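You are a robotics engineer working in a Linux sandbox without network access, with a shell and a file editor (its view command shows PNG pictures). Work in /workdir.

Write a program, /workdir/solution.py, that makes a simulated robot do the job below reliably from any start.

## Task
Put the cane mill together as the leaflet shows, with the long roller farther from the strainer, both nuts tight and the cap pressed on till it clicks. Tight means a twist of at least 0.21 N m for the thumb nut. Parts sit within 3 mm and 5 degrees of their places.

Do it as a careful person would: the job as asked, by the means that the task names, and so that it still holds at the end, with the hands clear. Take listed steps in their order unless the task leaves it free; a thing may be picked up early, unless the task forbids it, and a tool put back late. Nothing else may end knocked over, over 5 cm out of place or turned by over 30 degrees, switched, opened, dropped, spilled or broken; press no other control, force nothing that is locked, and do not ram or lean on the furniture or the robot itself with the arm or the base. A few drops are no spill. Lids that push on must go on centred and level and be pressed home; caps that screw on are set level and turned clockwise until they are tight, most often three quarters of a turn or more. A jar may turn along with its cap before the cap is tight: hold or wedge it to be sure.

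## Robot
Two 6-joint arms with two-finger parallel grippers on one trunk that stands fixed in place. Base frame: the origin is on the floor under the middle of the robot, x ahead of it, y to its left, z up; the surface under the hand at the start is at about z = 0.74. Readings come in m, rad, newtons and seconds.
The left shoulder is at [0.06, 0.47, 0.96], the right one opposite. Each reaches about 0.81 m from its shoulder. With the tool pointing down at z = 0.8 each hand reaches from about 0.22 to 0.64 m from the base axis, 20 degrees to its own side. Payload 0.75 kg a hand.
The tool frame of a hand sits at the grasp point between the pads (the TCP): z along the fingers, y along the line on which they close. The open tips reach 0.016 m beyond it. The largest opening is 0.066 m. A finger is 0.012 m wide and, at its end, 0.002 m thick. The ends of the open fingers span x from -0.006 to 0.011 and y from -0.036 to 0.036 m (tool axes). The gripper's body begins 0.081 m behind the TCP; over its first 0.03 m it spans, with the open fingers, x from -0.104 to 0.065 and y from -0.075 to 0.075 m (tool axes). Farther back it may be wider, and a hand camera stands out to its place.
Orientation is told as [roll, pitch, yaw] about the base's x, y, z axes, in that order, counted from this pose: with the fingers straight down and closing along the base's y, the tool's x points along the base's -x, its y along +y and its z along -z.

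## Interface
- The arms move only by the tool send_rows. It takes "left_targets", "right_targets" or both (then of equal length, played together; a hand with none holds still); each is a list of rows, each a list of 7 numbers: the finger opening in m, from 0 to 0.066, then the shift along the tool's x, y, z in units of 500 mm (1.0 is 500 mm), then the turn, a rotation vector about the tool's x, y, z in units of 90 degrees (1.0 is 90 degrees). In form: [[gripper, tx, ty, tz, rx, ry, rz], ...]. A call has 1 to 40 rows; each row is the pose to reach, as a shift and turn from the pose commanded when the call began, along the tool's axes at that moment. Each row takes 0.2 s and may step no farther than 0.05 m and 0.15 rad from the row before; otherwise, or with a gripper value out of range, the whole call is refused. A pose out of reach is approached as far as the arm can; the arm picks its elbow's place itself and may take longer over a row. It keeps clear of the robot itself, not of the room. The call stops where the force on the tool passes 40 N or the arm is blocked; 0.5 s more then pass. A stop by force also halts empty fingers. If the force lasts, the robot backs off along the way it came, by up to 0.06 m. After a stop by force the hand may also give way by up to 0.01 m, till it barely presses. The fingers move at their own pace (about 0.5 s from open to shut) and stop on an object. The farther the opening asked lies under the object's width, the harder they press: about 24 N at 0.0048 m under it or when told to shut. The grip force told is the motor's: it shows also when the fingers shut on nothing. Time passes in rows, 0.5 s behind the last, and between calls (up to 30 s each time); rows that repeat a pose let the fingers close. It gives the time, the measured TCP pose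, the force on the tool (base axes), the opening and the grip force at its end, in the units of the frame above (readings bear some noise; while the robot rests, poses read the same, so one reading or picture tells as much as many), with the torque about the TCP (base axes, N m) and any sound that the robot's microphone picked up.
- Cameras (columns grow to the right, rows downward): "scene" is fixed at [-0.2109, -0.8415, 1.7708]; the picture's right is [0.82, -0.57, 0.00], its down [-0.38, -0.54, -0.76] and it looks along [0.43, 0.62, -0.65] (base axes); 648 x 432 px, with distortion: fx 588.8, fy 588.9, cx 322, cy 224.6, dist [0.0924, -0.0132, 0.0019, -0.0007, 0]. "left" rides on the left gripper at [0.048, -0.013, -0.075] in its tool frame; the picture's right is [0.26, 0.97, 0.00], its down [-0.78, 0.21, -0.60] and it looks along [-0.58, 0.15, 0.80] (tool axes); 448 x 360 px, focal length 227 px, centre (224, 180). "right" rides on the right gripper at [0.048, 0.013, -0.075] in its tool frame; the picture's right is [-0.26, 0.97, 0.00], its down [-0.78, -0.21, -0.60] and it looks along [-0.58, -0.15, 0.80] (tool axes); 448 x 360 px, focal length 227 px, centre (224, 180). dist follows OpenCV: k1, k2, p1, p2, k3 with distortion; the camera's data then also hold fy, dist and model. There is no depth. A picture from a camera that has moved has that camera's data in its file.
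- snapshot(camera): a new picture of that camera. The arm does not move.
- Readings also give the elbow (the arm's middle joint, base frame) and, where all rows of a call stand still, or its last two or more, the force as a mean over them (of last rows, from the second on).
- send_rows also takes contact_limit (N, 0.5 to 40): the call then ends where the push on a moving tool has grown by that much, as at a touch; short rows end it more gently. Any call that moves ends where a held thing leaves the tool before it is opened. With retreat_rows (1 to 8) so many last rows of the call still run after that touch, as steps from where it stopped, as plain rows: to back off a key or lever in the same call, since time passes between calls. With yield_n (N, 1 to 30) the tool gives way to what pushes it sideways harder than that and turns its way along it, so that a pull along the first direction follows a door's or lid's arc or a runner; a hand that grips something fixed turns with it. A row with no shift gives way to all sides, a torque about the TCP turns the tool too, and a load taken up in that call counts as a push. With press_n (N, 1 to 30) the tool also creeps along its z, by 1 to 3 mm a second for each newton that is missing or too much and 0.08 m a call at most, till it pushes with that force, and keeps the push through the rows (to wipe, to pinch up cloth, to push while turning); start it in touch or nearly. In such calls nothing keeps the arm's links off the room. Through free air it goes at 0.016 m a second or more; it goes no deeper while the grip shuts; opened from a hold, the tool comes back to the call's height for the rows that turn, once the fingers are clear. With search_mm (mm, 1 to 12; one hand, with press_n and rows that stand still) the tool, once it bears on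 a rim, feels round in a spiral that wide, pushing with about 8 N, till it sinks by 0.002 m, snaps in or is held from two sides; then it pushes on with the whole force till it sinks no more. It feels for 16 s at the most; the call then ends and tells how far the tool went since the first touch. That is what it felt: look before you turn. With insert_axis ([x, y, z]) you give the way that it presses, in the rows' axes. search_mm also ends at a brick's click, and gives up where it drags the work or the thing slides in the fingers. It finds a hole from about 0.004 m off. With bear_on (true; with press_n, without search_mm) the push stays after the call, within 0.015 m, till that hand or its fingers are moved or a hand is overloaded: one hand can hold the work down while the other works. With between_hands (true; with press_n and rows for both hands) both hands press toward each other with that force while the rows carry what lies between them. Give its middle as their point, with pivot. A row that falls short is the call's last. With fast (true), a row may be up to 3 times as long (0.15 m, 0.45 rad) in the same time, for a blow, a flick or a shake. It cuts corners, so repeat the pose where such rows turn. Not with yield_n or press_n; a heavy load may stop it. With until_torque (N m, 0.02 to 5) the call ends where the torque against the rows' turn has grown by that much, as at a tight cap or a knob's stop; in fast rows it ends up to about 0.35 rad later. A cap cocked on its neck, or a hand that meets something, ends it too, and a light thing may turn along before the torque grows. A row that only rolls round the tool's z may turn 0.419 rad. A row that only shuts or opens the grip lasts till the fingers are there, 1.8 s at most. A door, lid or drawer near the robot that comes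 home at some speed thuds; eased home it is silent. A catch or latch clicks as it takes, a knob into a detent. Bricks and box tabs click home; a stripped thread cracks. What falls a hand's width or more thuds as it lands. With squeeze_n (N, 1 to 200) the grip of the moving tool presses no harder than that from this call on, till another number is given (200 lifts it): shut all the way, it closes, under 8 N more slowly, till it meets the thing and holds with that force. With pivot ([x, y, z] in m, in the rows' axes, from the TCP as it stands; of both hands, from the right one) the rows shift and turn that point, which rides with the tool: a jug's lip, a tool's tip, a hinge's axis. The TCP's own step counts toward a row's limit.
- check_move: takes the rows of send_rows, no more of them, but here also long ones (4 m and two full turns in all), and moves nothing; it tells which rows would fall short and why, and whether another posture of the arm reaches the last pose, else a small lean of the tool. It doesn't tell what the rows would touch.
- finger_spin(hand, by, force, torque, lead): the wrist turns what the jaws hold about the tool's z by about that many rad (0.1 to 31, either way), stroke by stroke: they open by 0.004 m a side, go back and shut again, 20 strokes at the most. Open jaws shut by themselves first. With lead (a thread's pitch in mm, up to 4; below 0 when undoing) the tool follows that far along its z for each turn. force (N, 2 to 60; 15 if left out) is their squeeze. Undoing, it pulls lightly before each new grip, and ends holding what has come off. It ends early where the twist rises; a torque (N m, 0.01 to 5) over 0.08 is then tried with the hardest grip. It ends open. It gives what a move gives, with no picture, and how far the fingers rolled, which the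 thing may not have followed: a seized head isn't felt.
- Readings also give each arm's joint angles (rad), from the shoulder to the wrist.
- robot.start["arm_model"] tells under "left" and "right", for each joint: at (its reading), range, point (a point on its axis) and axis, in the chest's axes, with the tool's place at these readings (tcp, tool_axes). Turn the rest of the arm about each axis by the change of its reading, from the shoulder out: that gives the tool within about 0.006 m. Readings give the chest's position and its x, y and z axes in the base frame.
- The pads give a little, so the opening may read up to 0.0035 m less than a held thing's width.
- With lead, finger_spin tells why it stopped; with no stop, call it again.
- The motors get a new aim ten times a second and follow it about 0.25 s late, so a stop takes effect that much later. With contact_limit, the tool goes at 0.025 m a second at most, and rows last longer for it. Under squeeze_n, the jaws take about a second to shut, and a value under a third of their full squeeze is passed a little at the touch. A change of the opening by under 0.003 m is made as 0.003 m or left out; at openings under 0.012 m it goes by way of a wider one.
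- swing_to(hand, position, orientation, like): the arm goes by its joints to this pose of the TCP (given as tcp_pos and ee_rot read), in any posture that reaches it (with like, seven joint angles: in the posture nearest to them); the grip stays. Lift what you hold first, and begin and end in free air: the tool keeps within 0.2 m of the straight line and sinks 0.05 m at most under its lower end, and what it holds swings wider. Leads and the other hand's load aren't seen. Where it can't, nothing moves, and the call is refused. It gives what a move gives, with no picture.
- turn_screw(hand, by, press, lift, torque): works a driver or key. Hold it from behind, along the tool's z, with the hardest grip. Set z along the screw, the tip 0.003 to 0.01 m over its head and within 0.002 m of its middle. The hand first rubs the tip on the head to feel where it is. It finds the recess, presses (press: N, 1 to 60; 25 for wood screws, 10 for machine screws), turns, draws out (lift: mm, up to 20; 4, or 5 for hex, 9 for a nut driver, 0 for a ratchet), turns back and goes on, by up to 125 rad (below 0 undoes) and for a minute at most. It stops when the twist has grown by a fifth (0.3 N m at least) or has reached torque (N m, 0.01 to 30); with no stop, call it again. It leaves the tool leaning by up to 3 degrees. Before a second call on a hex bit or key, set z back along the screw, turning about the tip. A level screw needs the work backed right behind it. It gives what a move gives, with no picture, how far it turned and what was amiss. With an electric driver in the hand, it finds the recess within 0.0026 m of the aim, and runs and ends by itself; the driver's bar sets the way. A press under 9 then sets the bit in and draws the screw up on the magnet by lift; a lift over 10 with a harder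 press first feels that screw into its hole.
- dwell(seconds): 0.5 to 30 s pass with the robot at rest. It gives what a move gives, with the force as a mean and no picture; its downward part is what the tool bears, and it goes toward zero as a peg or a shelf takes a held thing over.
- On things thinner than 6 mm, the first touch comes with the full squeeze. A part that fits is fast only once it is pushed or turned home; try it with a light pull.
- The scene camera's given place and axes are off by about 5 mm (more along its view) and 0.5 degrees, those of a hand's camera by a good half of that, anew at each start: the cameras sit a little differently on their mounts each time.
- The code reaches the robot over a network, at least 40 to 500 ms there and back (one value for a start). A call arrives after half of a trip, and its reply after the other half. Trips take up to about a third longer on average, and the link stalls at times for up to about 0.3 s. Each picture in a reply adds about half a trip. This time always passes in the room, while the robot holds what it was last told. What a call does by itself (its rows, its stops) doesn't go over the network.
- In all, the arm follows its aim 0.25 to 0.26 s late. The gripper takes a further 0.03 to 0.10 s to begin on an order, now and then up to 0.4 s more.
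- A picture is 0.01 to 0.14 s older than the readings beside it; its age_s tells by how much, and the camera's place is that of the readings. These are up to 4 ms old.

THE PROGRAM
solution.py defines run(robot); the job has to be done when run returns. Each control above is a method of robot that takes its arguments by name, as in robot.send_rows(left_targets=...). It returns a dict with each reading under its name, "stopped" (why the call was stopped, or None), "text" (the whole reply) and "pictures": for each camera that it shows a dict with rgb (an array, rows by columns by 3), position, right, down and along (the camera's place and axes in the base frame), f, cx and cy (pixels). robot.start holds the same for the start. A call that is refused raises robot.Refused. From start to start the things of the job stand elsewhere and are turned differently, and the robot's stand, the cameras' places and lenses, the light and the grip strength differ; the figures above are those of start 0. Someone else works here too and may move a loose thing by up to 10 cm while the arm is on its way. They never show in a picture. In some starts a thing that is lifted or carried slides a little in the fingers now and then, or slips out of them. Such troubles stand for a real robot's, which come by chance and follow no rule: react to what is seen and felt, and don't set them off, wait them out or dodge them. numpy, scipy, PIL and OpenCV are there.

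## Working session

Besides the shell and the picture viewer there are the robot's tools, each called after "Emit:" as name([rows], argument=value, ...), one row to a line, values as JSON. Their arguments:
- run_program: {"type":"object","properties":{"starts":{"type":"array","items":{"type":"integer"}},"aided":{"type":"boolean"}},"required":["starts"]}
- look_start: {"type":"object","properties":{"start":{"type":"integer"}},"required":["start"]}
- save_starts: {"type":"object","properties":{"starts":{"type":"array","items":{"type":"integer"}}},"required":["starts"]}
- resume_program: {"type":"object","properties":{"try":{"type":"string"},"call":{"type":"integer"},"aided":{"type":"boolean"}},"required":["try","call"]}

Start 0 reads:
time_s: 0.0
left_tcp_pos: [0.3356, 0.25, 1.0653]
left_ee_rot: [0.007, 0.007, -0.002]
left_wrist_force: [-0.6, -0.1, 0.7]
left_wrist_torque: [0.0, 0.04, -0.02]
left_gripper_width: 0.0659
left_gripper_force: 0.1
left_joint angles: [0.674, -0.017, 0.0, 1.574, 0.0, 1.595, 0.672]
left_elbow: [0.1031, 0.4361, 1.261]
right_tcp_pos: [0.3529, -0.0237, 0.9702]
right_ee_rot: [-0.012, 0.009, 0.002]
right_wrist_force: [-0.7, 0.0, 0.0]
right_wrist_torque: [0.01, 0.0, 0.01]
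right_gripper_width: 0.0659
right_gripper_force: 0.0
right_joint angles: [0.99, 0.693, 0.0, 0.822, 0.002, 1.642, 0.988]
right_elbow: [0.1898, -0.2721, 1.153]
chest position: [-0.0001, -0.0001, 0.9601]
chest axes: [[1.0, -0.0002, 0.0], [0.0002, 1.0, 0.0], [0.0, 0.0, 1.0]]
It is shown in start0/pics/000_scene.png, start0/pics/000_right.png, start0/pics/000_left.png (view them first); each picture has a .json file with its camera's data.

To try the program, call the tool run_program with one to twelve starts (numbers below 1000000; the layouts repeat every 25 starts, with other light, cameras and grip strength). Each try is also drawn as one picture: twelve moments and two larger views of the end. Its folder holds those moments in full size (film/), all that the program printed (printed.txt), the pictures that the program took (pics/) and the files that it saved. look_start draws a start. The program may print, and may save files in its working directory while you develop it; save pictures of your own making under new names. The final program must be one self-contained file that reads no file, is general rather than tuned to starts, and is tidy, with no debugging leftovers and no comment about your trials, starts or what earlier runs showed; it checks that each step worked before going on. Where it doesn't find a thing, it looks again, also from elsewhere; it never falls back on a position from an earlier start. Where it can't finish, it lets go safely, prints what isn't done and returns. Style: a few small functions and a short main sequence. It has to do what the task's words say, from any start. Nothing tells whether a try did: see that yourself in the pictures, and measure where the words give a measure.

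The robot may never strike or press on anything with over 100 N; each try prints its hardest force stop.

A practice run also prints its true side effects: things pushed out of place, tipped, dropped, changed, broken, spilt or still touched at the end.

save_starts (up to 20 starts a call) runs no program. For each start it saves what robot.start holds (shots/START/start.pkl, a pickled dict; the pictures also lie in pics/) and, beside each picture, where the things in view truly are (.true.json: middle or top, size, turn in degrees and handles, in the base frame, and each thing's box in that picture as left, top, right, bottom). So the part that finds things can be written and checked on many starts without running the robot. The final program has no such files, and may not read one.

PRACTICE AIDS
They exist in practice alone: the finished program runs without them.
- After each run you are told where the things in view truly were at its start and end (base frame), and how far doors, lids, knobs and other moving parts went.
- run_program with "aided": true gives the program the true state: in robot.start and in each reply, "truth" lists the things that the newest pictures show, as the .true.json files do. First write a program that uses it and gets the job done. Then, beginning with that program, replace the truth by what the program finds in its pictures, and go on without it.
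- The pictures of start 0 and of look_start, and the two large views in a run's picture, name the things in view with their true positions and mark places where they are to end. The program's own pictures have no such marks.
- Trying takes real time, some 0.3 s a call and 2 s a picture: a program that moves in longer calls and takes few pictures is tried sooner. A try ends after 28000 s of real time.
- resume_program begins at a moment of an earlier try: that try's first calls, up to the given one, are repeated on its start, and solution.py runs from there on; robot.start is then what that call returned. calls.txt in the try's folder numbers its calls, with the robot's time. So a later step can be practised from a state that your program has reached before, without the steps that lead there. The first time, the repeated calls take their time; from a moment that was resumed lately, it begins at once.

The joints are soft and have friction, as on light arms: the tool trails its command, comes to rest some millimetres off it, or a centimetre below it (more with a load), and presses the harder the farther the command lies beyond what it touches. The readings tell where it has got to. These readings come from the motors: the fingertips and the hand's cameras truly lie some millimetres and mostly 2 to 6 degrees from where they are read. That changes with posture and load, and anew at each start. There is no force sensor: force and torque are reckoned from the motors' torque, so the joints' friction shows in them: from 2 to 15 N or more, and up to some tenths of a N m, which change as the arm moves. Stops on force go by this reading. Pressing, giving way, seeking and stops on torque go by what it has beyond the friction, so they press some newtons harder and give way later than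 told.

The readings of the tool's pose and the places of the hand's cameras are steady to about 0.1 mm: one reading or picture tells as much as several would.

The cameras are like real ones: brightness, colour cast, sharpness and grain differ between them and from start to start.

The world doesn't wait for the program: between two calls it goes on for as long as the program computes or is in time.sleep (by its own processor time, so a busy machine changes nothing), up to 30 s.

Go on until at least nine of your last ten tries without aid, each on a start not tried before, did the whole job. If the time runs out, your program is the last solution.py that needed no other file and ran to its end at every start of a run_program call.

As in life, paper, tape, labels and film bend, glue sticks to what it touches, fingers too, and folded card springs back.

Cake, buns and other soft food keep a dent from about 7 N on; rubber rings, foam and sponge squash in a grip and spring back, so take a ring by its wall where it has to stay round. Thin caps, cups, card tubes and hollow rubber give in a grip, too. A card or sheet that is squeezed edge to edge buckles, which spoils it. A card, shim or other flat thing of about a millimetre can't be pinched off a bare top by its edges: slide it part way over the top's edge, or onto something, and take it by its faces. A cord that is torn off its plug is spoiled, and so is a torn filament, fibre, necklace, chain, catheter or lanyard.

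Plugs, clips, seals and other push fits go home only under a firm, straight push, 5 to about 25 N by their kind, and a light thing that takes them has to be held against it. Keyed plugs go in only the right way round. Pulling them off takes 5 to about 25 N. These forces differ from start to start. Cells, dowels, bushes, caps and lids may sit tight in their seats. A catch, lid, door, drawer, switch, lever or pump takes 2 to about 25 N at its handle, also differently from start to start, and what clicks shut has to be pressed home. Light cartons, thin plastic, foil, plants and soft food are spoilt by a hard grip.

```bash
cd /workdir; ls -laR . | head -60; cat start0/pics/*.json; nproc; free -g; python3 --version; pip list 2>/dev/null
```

```text
.:
total 16
drwxr-xr-x  4 agent agent 4096 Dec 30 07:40 .
drwxr-xr-x 22 root  root  4096 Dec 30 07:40 ..
drwxr-xr-x  2 agent agent 4096 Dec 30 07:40 pics
drwxr-xr-x  3 agent agent 4096 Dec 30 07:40 start0

./pics:
total 8
drwxr-xr-x 2 agent agent 4096 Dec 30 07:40 .
drwxr-xr-x 4 agent agent 4096 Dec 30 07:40 ..

./start0:
total 12
drwxr-xr-x 3 agent agent 4096 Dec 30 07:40 .
drwxr-xr-x 4 agent agent 4096 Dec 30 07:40 ..
drwxr-xr-x 2 agent agent 4096 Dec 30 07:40 pics

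./start0/pics:
total 880
drwxr-xr-x 2 agent agent   4096 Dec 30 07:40 .
drwxr-xr-x 3 agent agent   4096 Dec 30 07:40 ..
-rw-r--r-- 1 agent agent    196 Jan  1  1970 000_left.json
-rw-r--r-- 1 agent agent 194706 Jan  1  1970 000_left.png
-rw-r--r-- 1 agent agent    200 Jan  1  1970 000_right.json
-rw-r--r-- 1 agent agent 230428 Jan  1  1970 000_right.png
-rw-r--r-- 1 agent agent    278 Jan  1  1970 000_scene.json
-rw-r--r-- 1 agent agent 448308 Jan  1  1970 000_scene.png
{"position": [0.2879, 0.2377, 1.141], "right": [-0.2544, 0.9671, 0.0069], "down": [0.7801, 0.201, 0.5926], "along": [0.5717, 0.1562, -0.8055], "f": 227.0, "cx": 224.0, "cy": 180.0, "age_s": 0.029}{"position": [0.3057, -0.0097, 1.0453], "right": [0.2541, 0.9671, -0.0154], "down": [0.7812, -0.1958, 0.5927], "along": [0.5702, -0.1627, -0.8052], "f": 227.0, "cx": 224.0, "cy": 180.0, "age_s": 0.02}{"position": [-0.2109, -0.8415, 1.7708], "right": [0.8192, -0.5735, 0.0], "down": [-0.375, -0.5356, -0.7566], "along": [0.4339, 0.6198, -0.6539], "f": 588.8, "cx": 322.0, "cy": 224.6, "fy": 588.9, "dist": [0.0924, -0.0132, 0.0019, -0.0007, 0], "model": "radial", "age_s": 0.076}2
               total        used        free      shared  buff/cache   available
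Mem:               3           0           3           0           0           3
Swap:              0           0           0
Python 3.13.15
```

View /workdir/start0/pics/000_scene.png

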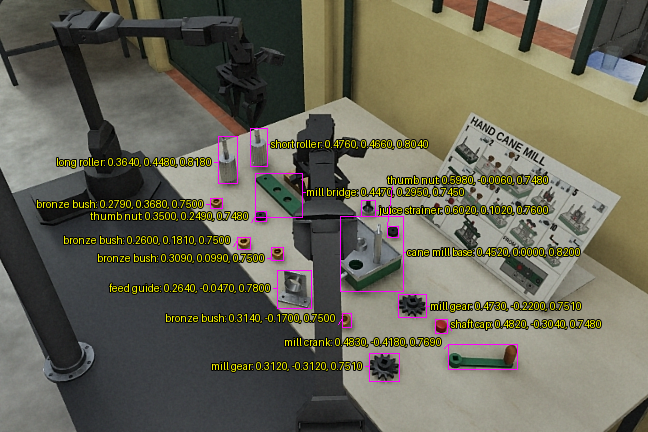

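View /workdir/start0/pics/000_right.png

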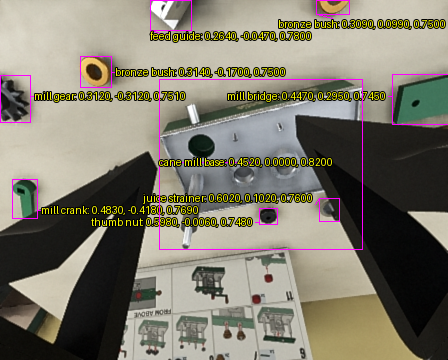

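View /workdir/start0/pics/000_left.png

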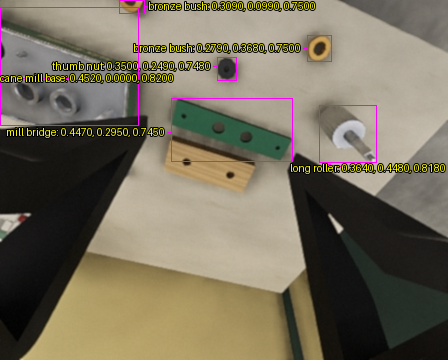

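Emit:
save_starts(starts=[0,1,2,3,4,5,6,7,8,9,10,11,12,13,14,15,16,17,18,19])

```text
shots/0: start.pkl, pics/000_scene.true.json, pics/000_right.true.json, pics/000_left.true.json
shots/1: start.pkl, pics/000_scene.true.json, pics/000_right.true.json, pics/000_left.true.json
shots/2: start.pkl, pics/000_scene.true.json, pics/000_right.true.json, pics/000_left.true.json
shots/3: start.pkl, pics/000_scene.true.json, pics/000_right.true.json, pics/000_left.true.json
shots/4: start.pkl, pics/000_scene.true.json, pics/000_right.true.json, pics/000_left.true.json
shots/5: start.pkl, pics/000_scene.true.json, pics/000_right.true.json, pics/000_left.true.json
shots/6: start.pkl, pics/000_scene.true.json, pics/000_right.true.json, pics/000_left.true.json
shots/7: start.pkl, pics/000_scene.true.json, pics/000_right.true.json, pics/000_left.true.json
shots/8: start.pkl, pics/000_scene.true.json, pics/000_right.true.json, pics/000_left.true.json
shots/9: start.pkl, pics/000_scene.true.json, pics/000_right.true.json, pics/000_left.true.json
shots/10: start.pkl, pics/000_scene.true.json, pics/000_right.true.json, pics/000_left.true.json
shots/11: start.pkl, pics/000_scene.true.json, pics/000_right.true.json, pics/000_left.true.json
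shots/12: start.pkl, pics/000_scene.true.json, pics/000_right.true.json, pics/000_left.true.json
shots/13: start.pkl, pics/000_scene.true.json, pics/000_right.true.json, pics/000_left.true.json
shots/14: start.pkl, pics/000_scene.true.json, pics/000_right.true.json, pics/000_left.true.json
shots/15: start.pkl, pics/000_scene.true.json, pics/000_right.true.json, pics/000_left.true.json
shots/16: start.pkl, pics/000_scene.true.json, pics/000_right.true.json, pics/000_left.true.json
shots/17: start.pkl, pics/000_scene.true.json, pics/000_right.true.json, pics/000_left.true.json
shots/18: start.pkl, pics/000_scene.true.json, pics/000_right.true.json, pics/000_left.true.json
shots/19: start.pkl, pics/000_scene.true.json, pics/000_right.true.json, pics/000_left.true.json
```

Emit:
save_starts(starts=[20,21,22,23,24,25,26,27,28,29,30,31,32,33,34,35,36,37,38,39])

```text
shots/20: start.pkl, pics/000_scene.true.json, pics/000_right.true.json, pics/000_left.true.json
shots/21: start.pkl, pics/000_scene.true.json, pics/000_right.true.json, pics/000_left.true.json
shots/22: start.pkl, pics/000_scene.true.json, pics/000_right.true.json, pics/000_left.true.json
shots/23: start.pkl, pics/000_scene.true.json, pics/000_right.true.json, pics/000_left.true.json
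shots/24: start.pkl, pics/000_scene.true.json, pics/000_right.true.json, pics/000_left.true.json
shots/25: start.pkl, pics/000_scene.true.json, pics/000_right.true.json, pics/000_left.true.json
shots/26: start.pkl, pics/000_scene.true.json, pics/000_right.true.json, pics/000_left.true.json
shots/27: start.pkl, pics/000_scene.true.json, pics/000_right.true.json, pics/000_left.true.json
shots/28: start.pkl, pics/000_scene.true.json, pics/000_right.true.json, pics/000_left.true.json
shots/29: start.pkl, pics/000_scene.true.json, pics/000_right.true.json, pics/000_left.true.json
shots/30: start.pkl, pics/000_scene.true.json, pics/000_right.true.json, pics/000_left.true.json
shots/31: start.pkl, pics/000_scene.true.json, pics/000_right.true.json, pics/000_left.true.json
shots/32: start.pkl, pics/000_scene.true.json, pics/000_right.true.json, pics/000_left.true.json
shots/33: start.pkl, pics/000_scene.true.json, pics/000_right.true.json, pics/000_left.true.json
shots/34: start.pkl, pics/000_scene.true.json, pics/000_right.true.json, pics/000_left.true.json
shots/35: start.pkl, pics/000_scene.true.json, pics/000_right.true.json, pics/000_left.true.json
shots/36: start.pkl, pics/000_scene.true.json, pics/000_right.true.json, pics/000_left.true.json
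shots/37: start.pkl, pics/000_scene.true.json, pics/000_right.true.json, pics/000_left.true.json
shots/38: start.pkl, pics/000_scene.true.json, pics/000_right.true.json, pics/000_left.true.json
shots/39: start.pkl, pics/000_scene.true.json, pics/000_right.true.json, pics/000_left.true.json
```

```bash
cd /workdir; ls -R shots/0; cat shots/0/pics/000_scene.true.json; python3 -c "
import pickle
s=pickle.load(open('shots/0/start.pkl','rb'))
for k,v in s.items():
    if k=='pictures':
        for c,p in v.items(): print(c,{a:(b if a!='rgb' else b.shape) for a,b in p.items()})
    else: print(k,':',v)
"; python3 -c "
import numpy, scipy, cv2, PIL; print(numpy.__version__, scipy.__version__, cv2.__version__, PIL.__version__)"; python3 -m pip list 2>/dev/null; which gcc g++ cc
```

```text
shots/0:
pics
start.pkl

shots/0/pics:
000_left.json
000_left.png
000_left.true.json
000_right.json
000_right.png
000_right.true.json
000_scene.json
000_scene.png
000_scene.true.json
{"time_s": 0.0, "things": [{"name": "bronze bush", "centre": [0.279, 0.368, 0.75], "size": [0.032, 0.032, 0.019], "yaw": 166.0, "tilt": 0, "foot_top_z": [0.74, 0.759], "box": [210, 198, 222, 208]}, {"name": "bronze bush", "centre": [0.26, 0.181, 0.75], "size": [0.032, 0.032, 0.019], "yaw": 149.0, "tilt": 0, "foot_top_z": [0.74, 0.759], "box": [237, 237, 250, 249]}, {"name": "bronze bush", "centre": [0.309, 0.099, 0.75], "size": [0.032, 0.032, 0.019], "yaw": -133.0, "tilt": 0, "foot_top_z": [0.74, 0.759], "box": [271, 247, 283, 260]}, {"name": "bronze bush", "centre": [0.314, -0.17, 0.75], "size": [0.032, 0.032, 0.019], "yaw": 37.0, "tilt": 0, "foot_top_z": [0.74, 0.759], "box": [342, 313, 351, 327]}, {"name": "juice strainer", "centre": [0.602, 0.102, 0.76], "size": [0.041, 0.041, 0.04], "yaw": 83.0, "tilt": 0,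 "foot_top_z": [0.74, 0.78], "box": [361, 200, 375, 216]}, {"name": "feed guide", "centre": [0.264, -0.047, 0.78], "size": [0.074, 0.03, 0.08], "yaw": -53.0, "tilt": 0, "foot_top_z": [0.74, 0.82], "box": [277, 270, 311, 308]}, {"name": "long roller", "centre": [0.364, 0.448, 0.818], "size": [0.048, 0.048, 0.155], "yaw": 58.0, "tilt": 0, "foot_top_z": [0.74, 0.895], "box": [218, 136, 237, 183]}, {"name": "mill gear", "centre": [0.473, -0.22, 0.751], "size": [0.061, 0.061, 0.022], "yaw": 153.0, "tilt": 0, "foot_top_z": [0.74, 0.762], "box": [398, 294, 426, 317]}, {"name": "short roller", "centre": [0.476, 0.466, 0.804], "size": [0.048, 0.048, 0.128], "yaw": -76.0, "tilt": 0, "foot_top_z": [0.74, 0.867], "box": [250, 128, 267, 166]}, {"name": "mill gear", "centre": [0.312, -0.312, 0.751], "size": [0.061, 0.061, 0.022], "yaw": -151.0, "tilt": 0, "foot_top_z": [0.74, 0.762], "box": [369, 353, 399, 381]}, {"name": "mill bridge", "centre": [0.447, 0.295, 0.745], "size": [0.22, 0.048, 0.011], "yaw": -90.0, "tilt": 0, "foot_top_z": [0.74, 0.751], "box": [255, 173, 302, 217]}, {"name": "mill crank", "centre": [0.483, -0.418, 0.769], "size": [0.132, 0.027, 0.058], "yaw": -38.0, "tilt": 0, "foot_top_z": [0.74, 0.798], "box": [448, 344, 517, 369]}, {"name": "thumb nut", "centre": [0.35, 0.249, 0.748], "size": [0.031, 0.031, 0.016], "yaw": -100.0, "tilt": 0, "foot_top_z": [0.74, 0.756], "box": [255, 211, 266, 221]}, {"name": "thumb nut", "centre": [0.598, -0.006, 0.748], "size": [0.031, 0.031, 0.016], "yaw": -81.0, "tilt": 0, "foot_top_z": [0.74, 0.756], "box": [387, 226, 398, 237]}, {"name": "shaft cap", "centre": [0.482, -0.304, 0.748], "size": [0.025, 0.025, 0.017], "yaw": 124.0, "tilt": 0, "foot_top_z": [0.74, 0.757], "box": [435, 319, 447, 333]}, {"name": "cane mill base", "centre":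 [0.452, 0.0, 0.82], "size": [0.232, 0.156, 0.161], "yaw": -90.0, "tilt": 0, "foot_top_z": [0.74, 0.901], "box": [340, 216, 403, 291]}]}stopped : None
text : time_s: 0.0
left_tcp_pos: [0.3356, 0.25, 1.0653]
left_ee_rot: [0.007, 0.007, -0.002]
left_wrist_force: [-0.6, -0.1, 0.7]
left_wrist_torque: [0.0, 0.04, -0.02]
left_gripper_width: 0.0659
left_gripper_force: 0.1
left_joint angles: [0.674, -0.017, 0.0, 1.574, 0.0, 1.595, 0.672]
left_elbow: [0.1031, 0.4361, 1.261]
right_tcp_pos: [0.3529, -0.0237, 0.9702]
right_ee_rot: [-0.012, 0.009, 0.002]
right_wrist_force: [-0.7, 0.0, 0.0]
right_wrist_torque: [0.01, 0.0, 0.01]
right_gripper_width: 0.0659
right_gripper_force: 0.0
right_joint angles: [0.99, 0.693, 0.0, 0.822, 0.002, 1.642, 0.988]
right_elbow: [0.1898, -0.2721, 1.153]
chest position: [-0.0001, -0.0001, 0.9601]
chest axes: [[1.0, -0.0002, 0.0], [0.0002, 1.0, 0.0], [0.0, 0.0, 1.0]]
time_s : 0.0
left_tcp_pos : [0.3356, 0.25, 1.0653]
left_ee_rot : [0.007, 0.007, -0.002]
left_wrist_force : [-0.6, -0.1, 0.7]
left_wrist_torque : [0.0, 0.04, -0.02]
left_gripper_width : 0.0659
left_gripper_force : 0.1
left_joint angles : [0.674, -0.017, 0.0, 1.574, 0.0, 1.595, 0.672]
left_elbow : [0.1031, 0.4361, 1.261]
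right_tcp_pos : [0.3529, -0.0237, 0.9702]
right_ee_rot : [-0.012, 0.009, 0.002]
right_wrist_force : [-0.7, 0.0, 0.0]
right_wrist_torque : [0.01, 0.0, 0.01]
right_gripper_width : 0.0659
right_gripper_force : 0.0
right_joint angles : [0.99, 0.693, 0.0, 0.822, 0.002, 1.642, 0.988]
right_elbow : [0.1898, -0.2721, 1.153]
chest position : [-0.0001, -0.0001, 0.9601]
chest axes : [[1.0, -0.0002, 0.0], [0.0002, 1.0, 0.0], [0.0, 0.0, 1.0]]
scene {'position': array([-0.2109, -0.8415,  1.7708]), 'right': array([ 0.8192, -0.5735,  0.    ]), 'down': array([-0.375 , -0.5356, -0.7566]), 'along': array([ 0.4339,  0.6198, -0.6539]), 'f': 588.8, 'cx': 322.0, 'cy': 224.6, 'fy': 588.9, 'dist': array([ 0.0924, -0.0132,  0.0019, -0.0007,  0.    ]), 'model': 'radial', 'age_s': 0.076, 'rgb': (432, 648, 3)}
right {'position': array([ 0.3057, -0.0097,  1.0453]), 'right': array([ 0.2541,  0.9671, -0.0154]), 'down': array([ 0.7812, -0.1958,  0.5927]), 'along': array([ 0.5702, -0.1627, -0.8052]), 'f': 227.0, 'cx': 224.0, 'cy': 180.0, 'age_s': 0.02, 'rgb': (360, 448, 3)}
left {'position': array([0.2879, 0.2377, 1.141 ]), 'right': array([-0.2544,  0.9671,  0.0069]), 'down': array([0.7801, 0.201 , 0.5926]), 'along': array([ 0.5717,  0.1562, -0.8055]), 'f': 227.0, 'cx': 224.0, 'cy': 180.0, 'age_s': 0.029, 'rgb': (360, 448, 3)}
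arm_model : {'left': {'at': [0.67387, -0.01676, 0.00017, 1.57394, -0.00052, 1.59471, 0.67125], 'range': [[-3.05433, 3.05433], [-1.81514, 1.22173], [0.0, 0.0], [0.03491, 3.10669], [-3.05433, 3.05433], [-1.8326, 2.19911], [-3.05433, 3.05433]], 'point': [[0.06, 0.47, -0.048], [0.06, 0.47, 0.0], [0.06, 0.47, 0.0], [0.1026, 0.436, 0.301], [0.2588, 0.3112, 0.3037], [0.337, 0.2488, 0.3051], [0.3362, 0.2495, 0.2003]], 'axis': [[0.0, 0.0, -1.0], [0.624, 0.7814, 0.0], [0.0, 0.0, 0.0], [0.624, 0.7814, 0.0], [-0.7813, 0.6239, -0.0137], [0.624, 0.7814, 0.0005], [0.0076, -0.0067, 0.9999]], 'slides': [False, False, False, False, False, False, False], 'tcp': [0.3355, 0.2502, 0.1053], 'tool_axes': [[-1.0, 0.0018, 0.0068], [0.0019, 1.0, 0.0067], [-0.0068, 0.0067, -1.0]]}, 'right': {'at': [0.98995, 0.69202, 0.0, 0.82292, 0.00105, 1.64183, 0.98786], 'range': [[-3.05433, 3.05433], [-1.81514, 1.22173], [0.0, 0.0], [0.03491, 3.10669], [-3.05433, 3.05433], [-1.8326, 2.19911], [-3.05433, 3.05433]], 'point': [[0.06, -0.47, -0.0481], [0.06, -0.47, 0.0], [0.06, -0.47, 0.0], [0.1902, -0.2716, 0.193], [0.2998, -0.1047, 0.2041], [0.3545, -0.0212, 0.2097], [0.3536, -0.0225, 0.105]], 'axis': [[0.0, 0.0, 1.0], [-0.836, 0.5487, 0.0], [0.0, 0.0, 0.0], [-0.836, 0.5487, 0.0], [0.5478, 0.8347, 0.0558], [-0.8361, 0.5486, 0.001], [-0.0091, -0.0121, -0.9999]], 'slides': [False, False, False, False, False, False, False], 'tcp': [0.3528, -0.0236, 0.01], 'tool_axes': [[-1.0, -0.0014, 0.0084], [-0.0015, 0.9999, -0.0121], [-0.0083, -0.0121, -0.9999]]}}
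2.3.5 1.16.1 4.12.0 12.3.0which: no gcc in (/usr/local/sbin:/usr/local/bin:/usr/sbin:/usr/bin:/sbin:/bin)
which: no g++ in (/usr/local/sbin:/usr/local/bin:/usr/sbin:/usr/bin:/sbin:/bin)
which: no cc in (/usr/local/sbin:/usr/local/bin:/usr/sbin:/usr/bin:/sbin:/bin)
```

```bash
cd /workdir; mkdir -p v; python3 -c "
from PIL import Image
W=648;H=432
for k in range(3):
    im=Image.new('RGB',(W*3,H*3))
    for i in range(9):
        im.paste(Image.open(f'shots/{k*9+i}/pics/000_scene.png'),((i%3)*W,(i//3)*H))
    im.save(f'v/m{k}.png')
a=Image.open('shots/0/pics/000_scene.png').resize((W*3,H*3),Image.LANCZOS); a.save('v/s0.png')
"
```

```text
(no output)
```

View /workdir/v/s0.png

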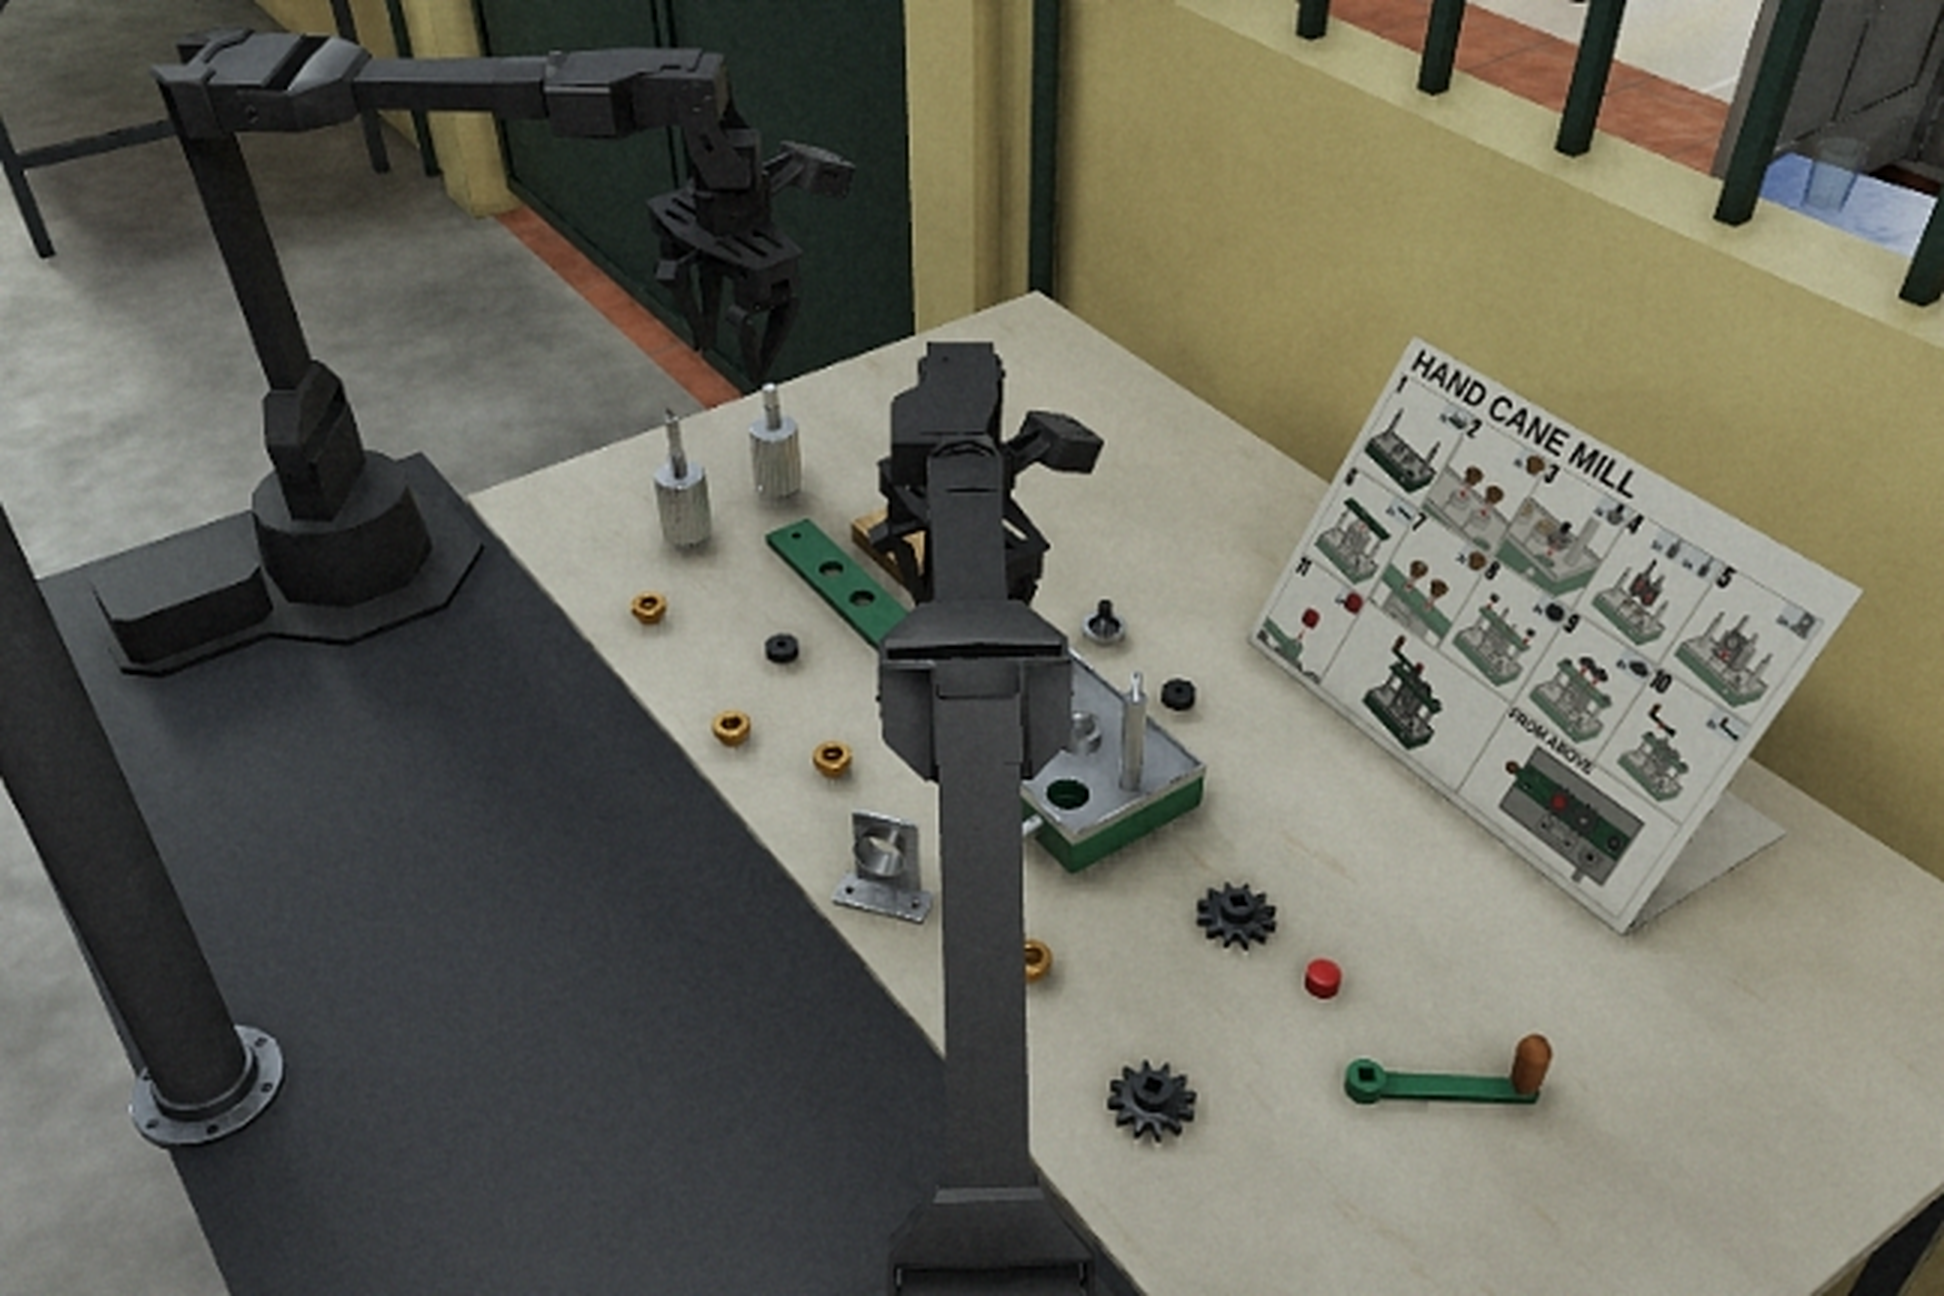

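View /workdir/v/m0.png

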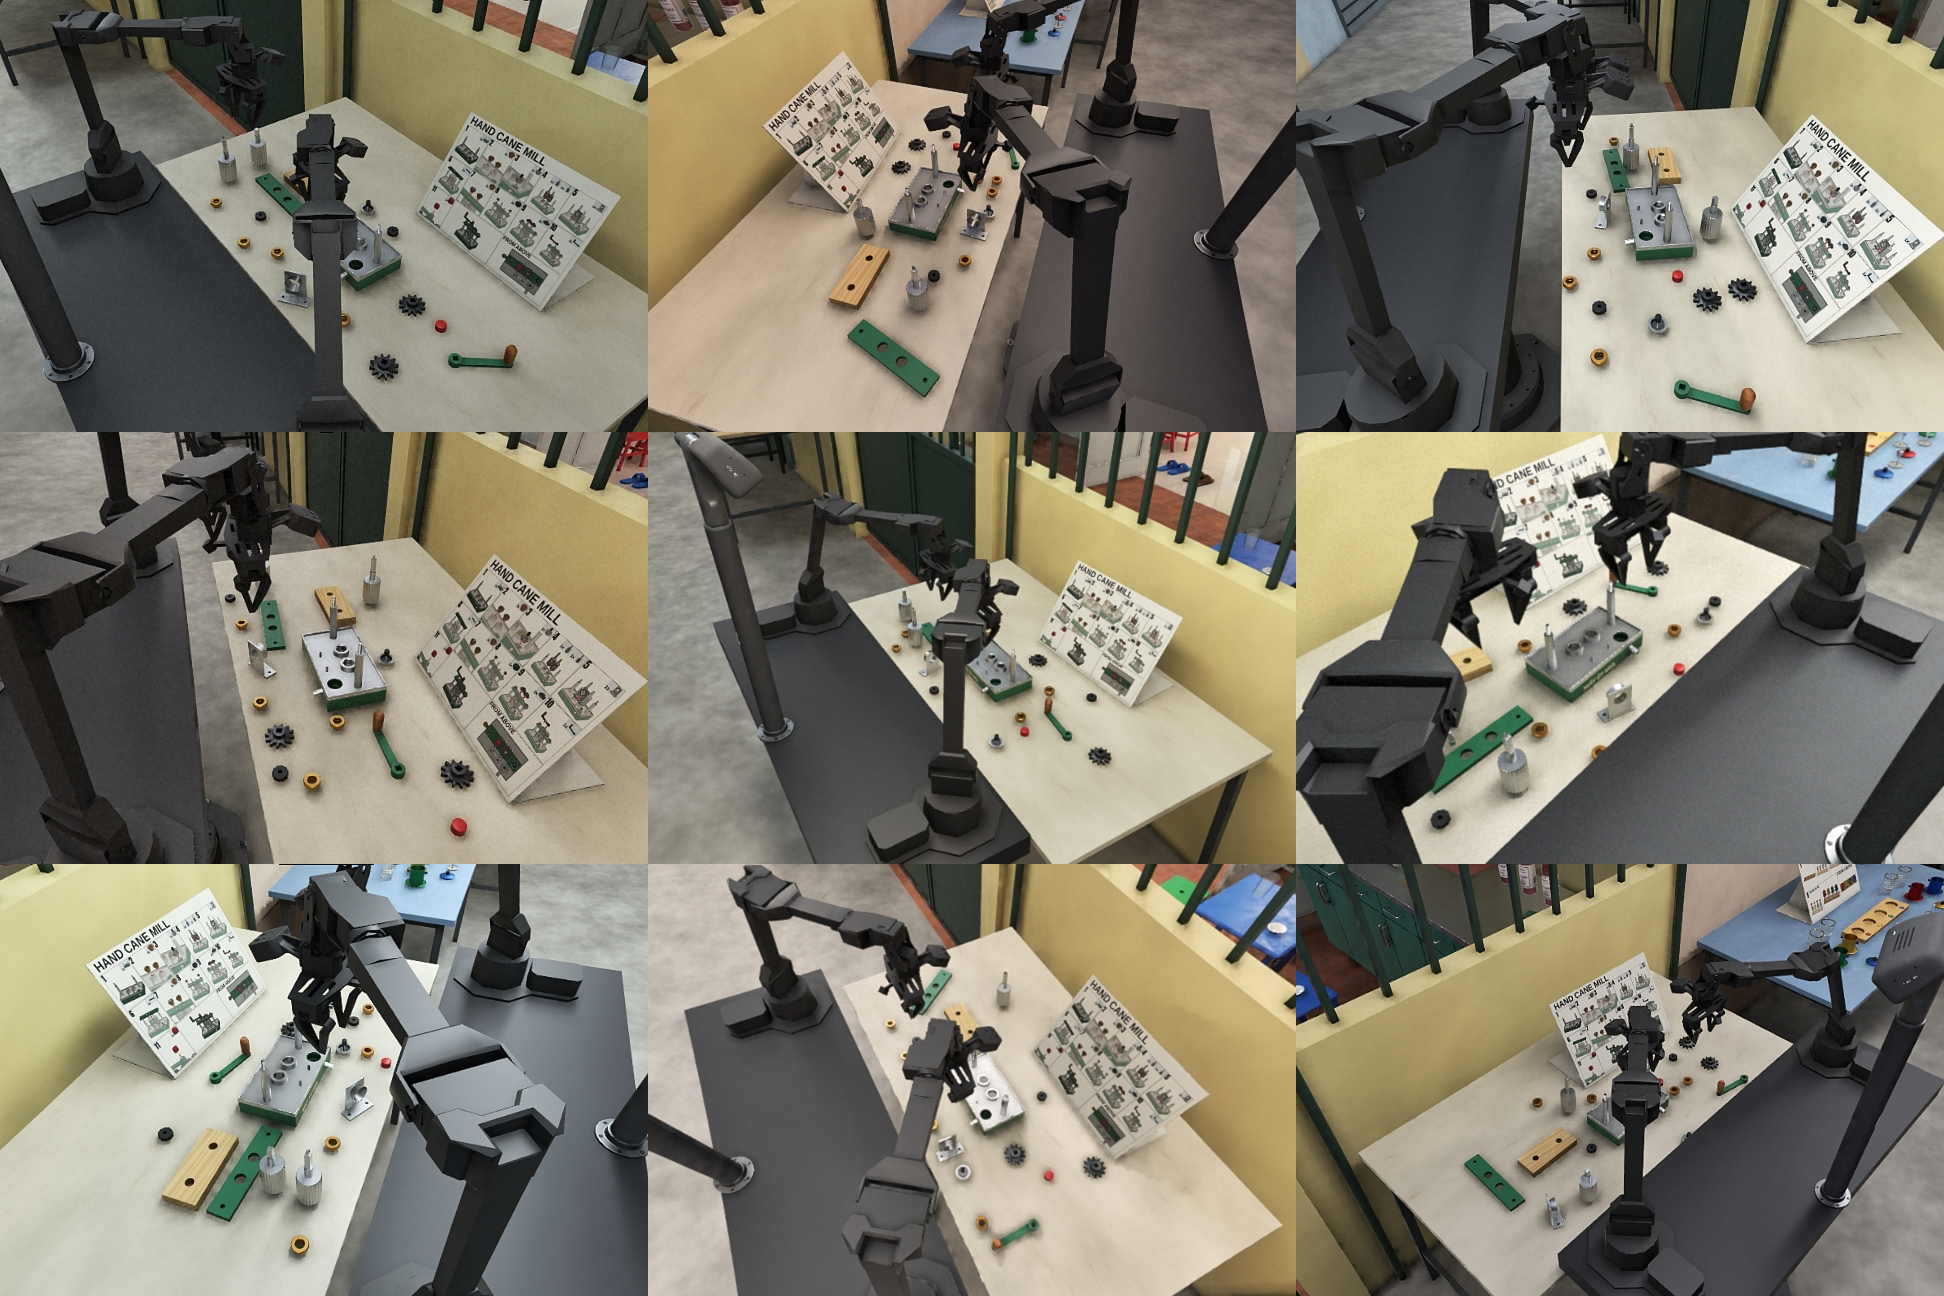

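```bash
cd /workdir; cat > lay.py <<'E'
import json,glob,pickle,numpy as np,collections
D=collections.defaultdict(list)
for s in range(40):
    seen=[]
    for c in ['scene','left','right']:
        for t in json.load(open(f'shots/{s}/pics/000_{c}.true.json'))['things']:
            k=(t['name'],tuple(t['centre']))
            if k not in [x[0] for x in seen]: seen.append((k,t))
    st=pickle.load(open(f'shots/{s}/start.pkl','rb'))
    b=[t for k,t in seen if t['name']=='cane mill base']
    print(s,len(seen),b and (b[0]['centre'],b[0]['yaw'],b[0]['size'],b[0]['foot_top_z']),st['chest position'],st['left_tcp_pos'],st['right_tcp_pos'],np.round(st['pictures']['scene']['position'],2),st['pictures']['left']['f'],st['pictures']['right']['f'], st['arm_model']['left']['point'][1])
    for k,t in seen: D[t['name']].append(t)
for n,v in D.items():
    c=np.array([t['centre'] for t in v]); print(n,len(v),c.min(0),c.max(0),set(tuple(t['size']) for t in v),set(t['tilt'] for t in v), min(t['yaw'] for t in v), max(t['yaw'] for t in v), set(k for t in v for k in t))
E
python3 lay.py
```

```text
0 16 ([0.452, 0.0, 0.82], -90.0, [0.232, 0.156, 0.161], [0.74, 0.901]) [-0.0001, -0.0001, 0.9601] [0.3356, 0.25, 1.0653] [0.3529, -0.0237, 0.9702] [-0.21 -0.84  1.77] 227.0 227.0 [0.06, 0.47, 0.0]
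1 16 ([0.502, 0.0, 0.82], -90.0, [0.232, 0.156, 0.161], [0.74, 0.901]) [-0.0001, 0.0002, 0.96] [0.3341, 0.117, 1.002] [0.3718, -0.1912, 0.9924] [0.16 0.72 1.55] 227.0 227.0 [0.06, 0.47, 0.0]
2 16 ([0.502, 0.0, 0.82], -90.0, [0.232, 0.156, 0.161], [0.74, 0.901]) [-0.0001, 0.0001, 0.9602] [0.3362, 0.1116, 1.0093] [0.3178, -0.1562, 1.076] [ 0.34 -0.84  1.48] 227.0 227.0 [0.06, 0.47, 0.0]
3 16 ([0.502, -0.05, 0.82], -90.0, [0.232, 0.156, 0.161], [0.74, 0.901]) [-0.0001, -0.0, 0.96] [0.273, 0.0993, 1.0749] [0.3082, -0.1751, 1.0736] [ 0.23 -0.84  1.48] 227.0 227.0 [0.06, 0.47, 0.0]
4 16 ([0.452, 0.0, 0.82], -90.0, [0.232, 0.156, 0.161], [0.74, 0.901]) [0.0001, 0.0, 0.96] [0.3348, 0.1148, 1.0352] [0.3236, -0.1437, 1.0324] [-0.33 -1.22  1.91] 227.0 227.0 [0.06, 0.47, 0.0]
5 16 ([0.402, -0.1, 0.82], -90.0, [0.232, 0.156, 0.161], [0.74, 0.901]) [-0.0001, 0.0, 0.96] [0.3103, 0.1716, 1.0774] [0.276, -0.0886, 1.0561] [-0.17  0.47  1.54] 227.0 227.0 [0.06, 0.47, 0.0]
6 16 ([0.452, 0.0, 0.82], -90.0, [0.232, 0.156, 0.161], [0.74, 0.901]) [-0.0001, 0.0002, 0.9602] [0.2953, 0.1952, 1.1021] [0.3432, -0.0894, 1.0437] [0.12 0.71 1.53] 227.0 227.0 [0.06, 0.47, 0.0]
7 16 ([0.452, -0.05, 0.82], -90.0, [0.232, 0.156, 0.161], [0.74, 0.901]) [-0.0001, 0.0001, 0.9599] [0.3303, 0.1285, 1.0452] [0.3275, -0.1345, 1.0343] [ 0.18 -0.51  1.74] 227.0 227.0 [0.06, 0.47, 0.0]
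8 16 ([0.402, 0.1, 0.82], -90.0, [0.232, 0.156, 0.161], [0.74, 0.901]) [0.0002, 0.0001, 0.9599] [0.3229, 0.1457, 1.0186] [0.2834, -0.0614, 1.0566] [-0.42  1.02  2.12] 227.0 227.0 [0.06, 0.47, 0.0]
9 16 [] [-0.0001, 0.0001, 0.9601] [0.4307, 0.2613, 0.9986] [0.2793, -0.0775, 1.0605] [-0.08  0.82  1.96] 227.0 227.0 [0.06, 0.47, 0.0]
10 16 ([0.452, 0.05, 0.82], -90.0, [0.232, 0.156, 0.161], [0.74, 0.901]) [0.0001, -0.0001, 0.9601] [0.3852, 0.1619, 0.9713] [0.3327, -0.1214, 1.0015] [ 0.01 -0.82  1.86] 227.0 227.0 [0.06, 0.47, 0.0]
11 16 ([0.502, -0.1, 0.82], -90.0, [0.232, 0.156, 0.161], [0.74, 0.901]) [-0.0001, -0.0, 0.96] [0.2658, 0.1153, 1.0859] [0.321, -0.1494, 1.0634] [ 0.16 -0.75  1.6 ] 227.0 227.0 [0.06, 0.47, 0.0]
12 16 [] [-0.0, 0.0, 0.9601] [0.3685, 0.2625, 1.0132] [0.3447, -0.0819, 1.0339] [0.16 0.64 1.69] 227.0 227.0 [0.06, 0.47, 0.0]
13 16 ([0.452, -0.05, 0.82], -90.0, [0.232, 0.156, 0.161], [0.74, 0.901]) [0.0, 0.0, 0.9601] [0.3153, 0.1627, 1.0879] [0.2644, -0.1186, 1.0778] [ 0.17 -0.86  1.49] 227.0 227.0 [0.06, 0.47, 0.0]
14 16 [] [-0.0, -0.0001, 0.96] [0.347, 0.2336, 0.9983] [0.2663, -0.1145, 1.0694] [ 0.36 -0.8   1.51] 227.0 227.0 [0.06, 0.47, 0.0]
15 16 ([0.452, -0.05, 0.82], -90.0, [0.232, 0.156, 0.161], [0.74, 0.901]) [0.0, 0.0002, 0.96] [0.2692, 0.1096, 1.0751] [0.3318, -0.123, 1.0] [0.13 0.7  1.41] 227.0 227.0 [0.06, 0.47, 0.0]
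16 16 ([0.402, 0.2, 0.82], -90.0, [0.232, 0.156, 0.161], [0.74, 0.901]) [-0.0001, 0.0001, 0.96] [0.396, 0.3529, 1.0414] [0.3536, 0.0067, 0.9696] [0.27 0.9  1.45] 227.0 227.0 [0.06, 0.47, 0.0]
17 16 ([0.402, 0.0, 0.82], -90.0, [0.232, 0.156, 0.161], [0.74, 0.901]) [-0.0001, -0.0001, 0.9601] [0.3474, 0.0655, 0.9703] [0.4245, -0.2831, 1.0172] [-0.33 -1.25  1.96] 227.0 227.0 [0.06, 0.47, 0.0]
18 16 ([0.452, -0.1, 0.82], -90.0, [0.232, 0.156, 0.161], [0.74, 0.901]) [0.0002, -0.0, 0.9599] [0.2813, 0.0716, 1.0664] [0.316, -0.1603, 1.0591] [0.28 0.72 1.57] 227.0 227.0 [0.06, 0.47, 0.0]
19 16 ([0.552, 0.0, 0.82], -90.0, [0.232, 0.156, 0.161], [0.74, 0.901]) [0.0001, 0.0001, 0.9601] [0.3804, 0.1731, 0.9712] [0.2844, -0.054, 1.0483] [ 0.2  -0.79  1.45] 227.0 227.0 [0.06, 0.47, 0.0]
20 16 [] [-0.0, -0.0, 0.96] [0.3949, 0.3288, 1.0307] [0.2881, -0.0321, 1.0594] [-0.16  0.68  1.96] 227.0 227.0 [0.06, 0.47, 0.0]
21 16 ([0.502, -0.05, 0.82], -90.0, [0.232, 0.156, 0.161], [0.74, 0.901]) [0.0001, -0.0001, 0.96] [0.3153, 0.1617, 1.0333] [0.3451, -0.0773, 0.971] [-0.59 -0.81  2.07] 227.0 227.0 [0.06, 0.47, 0.0]
22 16 ([0.502, 0.05, 0.82], -90.0, [0.232, 0.156, 0.161], [0.74, 0.901]) [0.0001, -0.0, 0.9601] [0.3412, 0.2426, 1.0727] [0.3432, -0.0856, 0.9711] [-0.03 -0.63  1.92] 227.0 227.0 [0.06, 0.47, 0.0]
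23 16 ([0.452, -0.05, 0.82], -90.0, [0.232, 0.156, 0.161], [0.74, 0.901]) [0.0001, 0.0001, 0.96] [0.2737, 0.0967, 1.0755] [0.3327, -0.1221, 1.0124] [ 0.36 -0.83  1.54] 227.0 227.0 [0.06, 0.47, 0.0]
24 16 ([0.502, -0.05, 0.82], -90.0, [0.232, 0.156, 0.161], [0.74, 0.901]) [-0.0001, -0.0002, 0.9599] [0.3513, 0.0438, 1.005] [0.3216, -0.2677, 1.0901] [-0.5   0.91  2.03] 227.0 227.0 [0.06, 0.47, 0.0]
25 16 ([0.452, 0.0, 0.82], -90.0, [0.232, 0.156, 0.161], [0.74, 0.901]) [0.0, 0.0001, 0.96] [0.3693, 0.2477, 1.0781] [0.3471, -0.0674, 0.9706] [-0.21 -1.03  2.18] 227.0 227.0 [0.06, 0.47, 0.0]
26 16 ([0.502, 0.0, 0.82], -90.0, [0.232, 0.156, 0.161], [0.74, 0.901]) [0.0001, -0.0002, 0.9601] [0.324, 0.144, 1.0622] [0.3315, -0.1247, 1.0232] [ 0.06 -0.64  1.96] 227.0 227.0 [0.06, 0.47, 0.0]
27 16 ([0.502, 0.0, 0.82], -90.0, [0.232, 0.156, 0.161], [0.74, 0.901]) [0.0001, 0.0, 0.9603] [0.3201, 0.1524, 1.0319] [0.3197, -0.1523, 1.0219] [-0.5  -1.07  1.99] 227.0 227.0 [0.06, 0.47, 0.0]
28 16 ([0.502, -0.05, 0.82], -90.0, [0.232, 0.156, 0.161], [0.74, 0.901]) [0.0001, -0.0001, 0.9599] [0.3986, 0.1267, 0.9715] [0.3739, -0.1877, 1.0129] [ 0.22 -0.87  1.43] 227.0 227.0 [0.06, 0.47, 0.0]
29 16 ([0.452, 0.0, 0.82], -90.0, [0.232, 0.156, 0.161], [0.74, 0.901]) [0.0001, -0.0, 0.9599] [0.2706, 0.1049, 1.0777] [0.3363, -0.1109, 0.9991] [-0.13 -0.86  2.33] 227.0 227.0 [0.06, 0.47, 0.0]
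30 16 ([0.402, -0.1, 0.82], -90.0, [0.232, 0.156, 0.161], [0.74, 0.901]) [-0.0001, -0.0001, 0.96] [0.2617, 0.1255, 1.0996] [0.3729, -0.1896, 1.0246] [-0.6  -1.    2.04] 227.0 227.0 [0.06, 0.47, 0.0]
31 16 ([0.452, 0.0, 0.82], -90.0, [0.232, 0.156, 0.161], [0.74, 0.901]) [-0.0002, -0.0001, 0.9601] [0.3534, 0.2239, 1.0756] [0.3451, -0.0779, 1.0265] [0.03 1.09 1.58] 227.0 227.0 [0.06, 0.47, 0.0]
32 16 ([0.452, -0.05, 0.82], -90.0, [0.232, 0.156, 0.161], [0.74, 0.901]) [-0.0001, 0.0001, 0.9601] [0.3253, 0.1398, 1.0551] [0.3224, -0.1467, 1.033] [ 0.14 -0.54  1.72] 227.0 227.0 [0.06, 0.47, 0.0]
33 16 ([0.402, 0.1, 0.82], -90.0, [0.232, 0.156, 0.161], [0.74, 0.901]) [0.0002, 0.0001, 0.9601] [0.3108, 0.1704, 1.0905] [0.3322, -0.1222, 1.0132] [0.06 0.85 1.44] 227.0 227.0 [0.06, 0.47, 0.0]
34 15 ([0.452, 0.05, 0.82], -90.0, [0.232, 0.156, 0.161], [0.74, 0.901]) [-0.0002, -0.0, 0.9601] [0.4043, 0.3123, 0.9977] [0.3422, -0.0893, 0.9705] [-0.29  0.86  1.8 ] 227.0 227.0 [0.06, 0.47, 0.0]
35 16 ([0.452, 0.05, 0.82], -90.0, [0.232, 0.156, 0.161], [0.74, 0.901]) [0.0001, 0.0001, 0.9602] [0.4057, 0.1876, 0.9713] [0.3353, -0.114, 1.0205] [ 0.13 -0.48  1.71] 227.0 227.0 [0.06, 0.47, 0.0]
36 16 [] [-0.0001, 0.0, 0.9601] [0.3862, 0.159, 0.9719] [0.3633, -0.2076, 1.0223] [-0.1  -0.66  2.03] 227.0 227.0 [0.06, 0.47, 0.0]
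37 16 ([0.402, 0.0, 0.82], -90.0, [0.232, 0.156, 0.161], [0.74, 0.901]) [0.0001, -0.0, 0.96] [0.3463, 0.2349, 1.0483] [0.2886, -0.0315, 1.0491] [-0.49 -0.93  2.07] 227.0 227.0 [0.06, 0.47, 0.0]
38 16 ([0.452, -0.05, 0.82], -90.0, [0.232, 0.156, 0.161], [0.74, 0.901]) [0.0001, 0.0001, 0.96] [0.3134, 0.1653, 1.0775] [0.33, -0.1272, 0.9987] [-0.09 -0.78  1.97] 227.0 227.0 [0.06, 0.47, 0.0]
39 16 ([0.502, 0.0, 0.82], -90.0, [0.232, 0.156, 0.161], [0.74, 0.901]) [-0.0, 0.0001, 0.9601] [0.2607, 0.1276, 1.086] [0.3448, -0.0793, 0.9706] [ 0.03 -0.88  1.87] 227.0 227.0 [0.06, 0.47, 0.0]
bronze bush 157 [ 0.216 -0.537  0.75 ] [0.652 0.506 0.75 ] {(0.032, 0.032, 0.019)} {0} -178.0 179.0 {'tilt', 'name', 'foot_top_z', 'box', 'size', 'yaw', 'centre'}
juice strainer 40 [ 0.209 -0.396  0.76 ] [0.647 0.287 0.76 ] {(0.041, 0.041, 0.04)} {0} -158.0 177.0 {'tilt', 'name', 'foot_top_z', 'box', 'size', 'yaw', 'centre'}
feed guide 40 [ 0.21  -0.179  0.78 ] [0.666 0.502 0.78 ] {(0.074, 0.03, 0.08)} {0} -166.0 177.0 {'tilt', 'name', 'foot_top_z', 'box', 'size', 'yaw', 'centre'}
long roller 40 [ 0.277 -0.028  0.764] [0.698 0.483 0.818] {(0.048, 0.048, 0.155)} {0, 65, 90, 70} -145.0 180.0 {'tilt', 'name', 'foot_top_z', 'box', 'size', 'yaw', 'centre'}
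mill gear 80 [ 0.271 -0.477  0.751] [ 0.682 -0.01   0.751] {(0.061, 0.061, 0.022)} {0} -179.0 180.0 {'tilt', 'name', 'foot_top_z', 'box', 'size', 'yaw', 'centre'}
short roller 40 [ 0.283 -0.048  0.764] [0.682 0.505 0.804] {(0.048, 0.048, 0.128)} {0, 90} -172.0 162.0 {'tilt', 'name', 'foot_top_z', 'box', 'size', 'yaw', 'centre'}
mill bridge 40 [0.364 0.119 0.745] [0.682 0.546 0.745] {(0.22, 0.048, 0.011)} {0} -130.0 178.0 {'tilt', 'name', 'foot_top_z', 'box', 'size', 'yaw', 'centre'}
mill crank 40 [ 0.251 -0.473  0.769] [ 0.617 -0.01   0.769] {(0.132, 0.027, 0.058)} {0} -175.0 180.0 {'tilt', 'name', 'foot_top_z', 'box', 'size', 'yaw', 'centre'}
thumb nut 79 [ 0.226 -0.453  0.748] [0.655 0.468 0.748] {(0.031, 0.031, 0.016)} {0} -176.0 169.0 {'tilt', 'name', 'foot_top_z', 'box', 'size', 'yaw', 'centre'}
shaft cap 40 [ 0.235 -0.518  0.748] [0.673 0.013 0.748] {(0.025, 0.025, 0.017)} {0} -168.0 172.0 {'tilt', 'name', 'foot_top_z', 'box', 'size', 'yaw', 'centre'}
cane mill base 35 [ 0.402 -0.1    0.82 ] [0.552 0.2   0.82 ] {(0.232, 0.156, 0.161)} {0} -90.0 -90.0 {'tilt', 'name', 'foot_top_z', 'box', 'size', 'yaw', 'centre'}
roller holder 7 [0.48  0.194 0.752] [0.608 0.325 0.752] {(0.17, 0.072, 0.024)} {0} -92.0 -74.0 {'tilt', 'name', 'foot_top_z', 'box', 'size', 'yaw', 'centre'}
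leaflet 1 [ 0.725 -0.343  0.873] [ 0.725 -0.343  0.873] {(0.42, 0.193, 0.265)} {0} -93.0 -93.0 {'tilt', 'name', 'foot_top_z', 'box', 'size', 'yaw', 'centre'}
```

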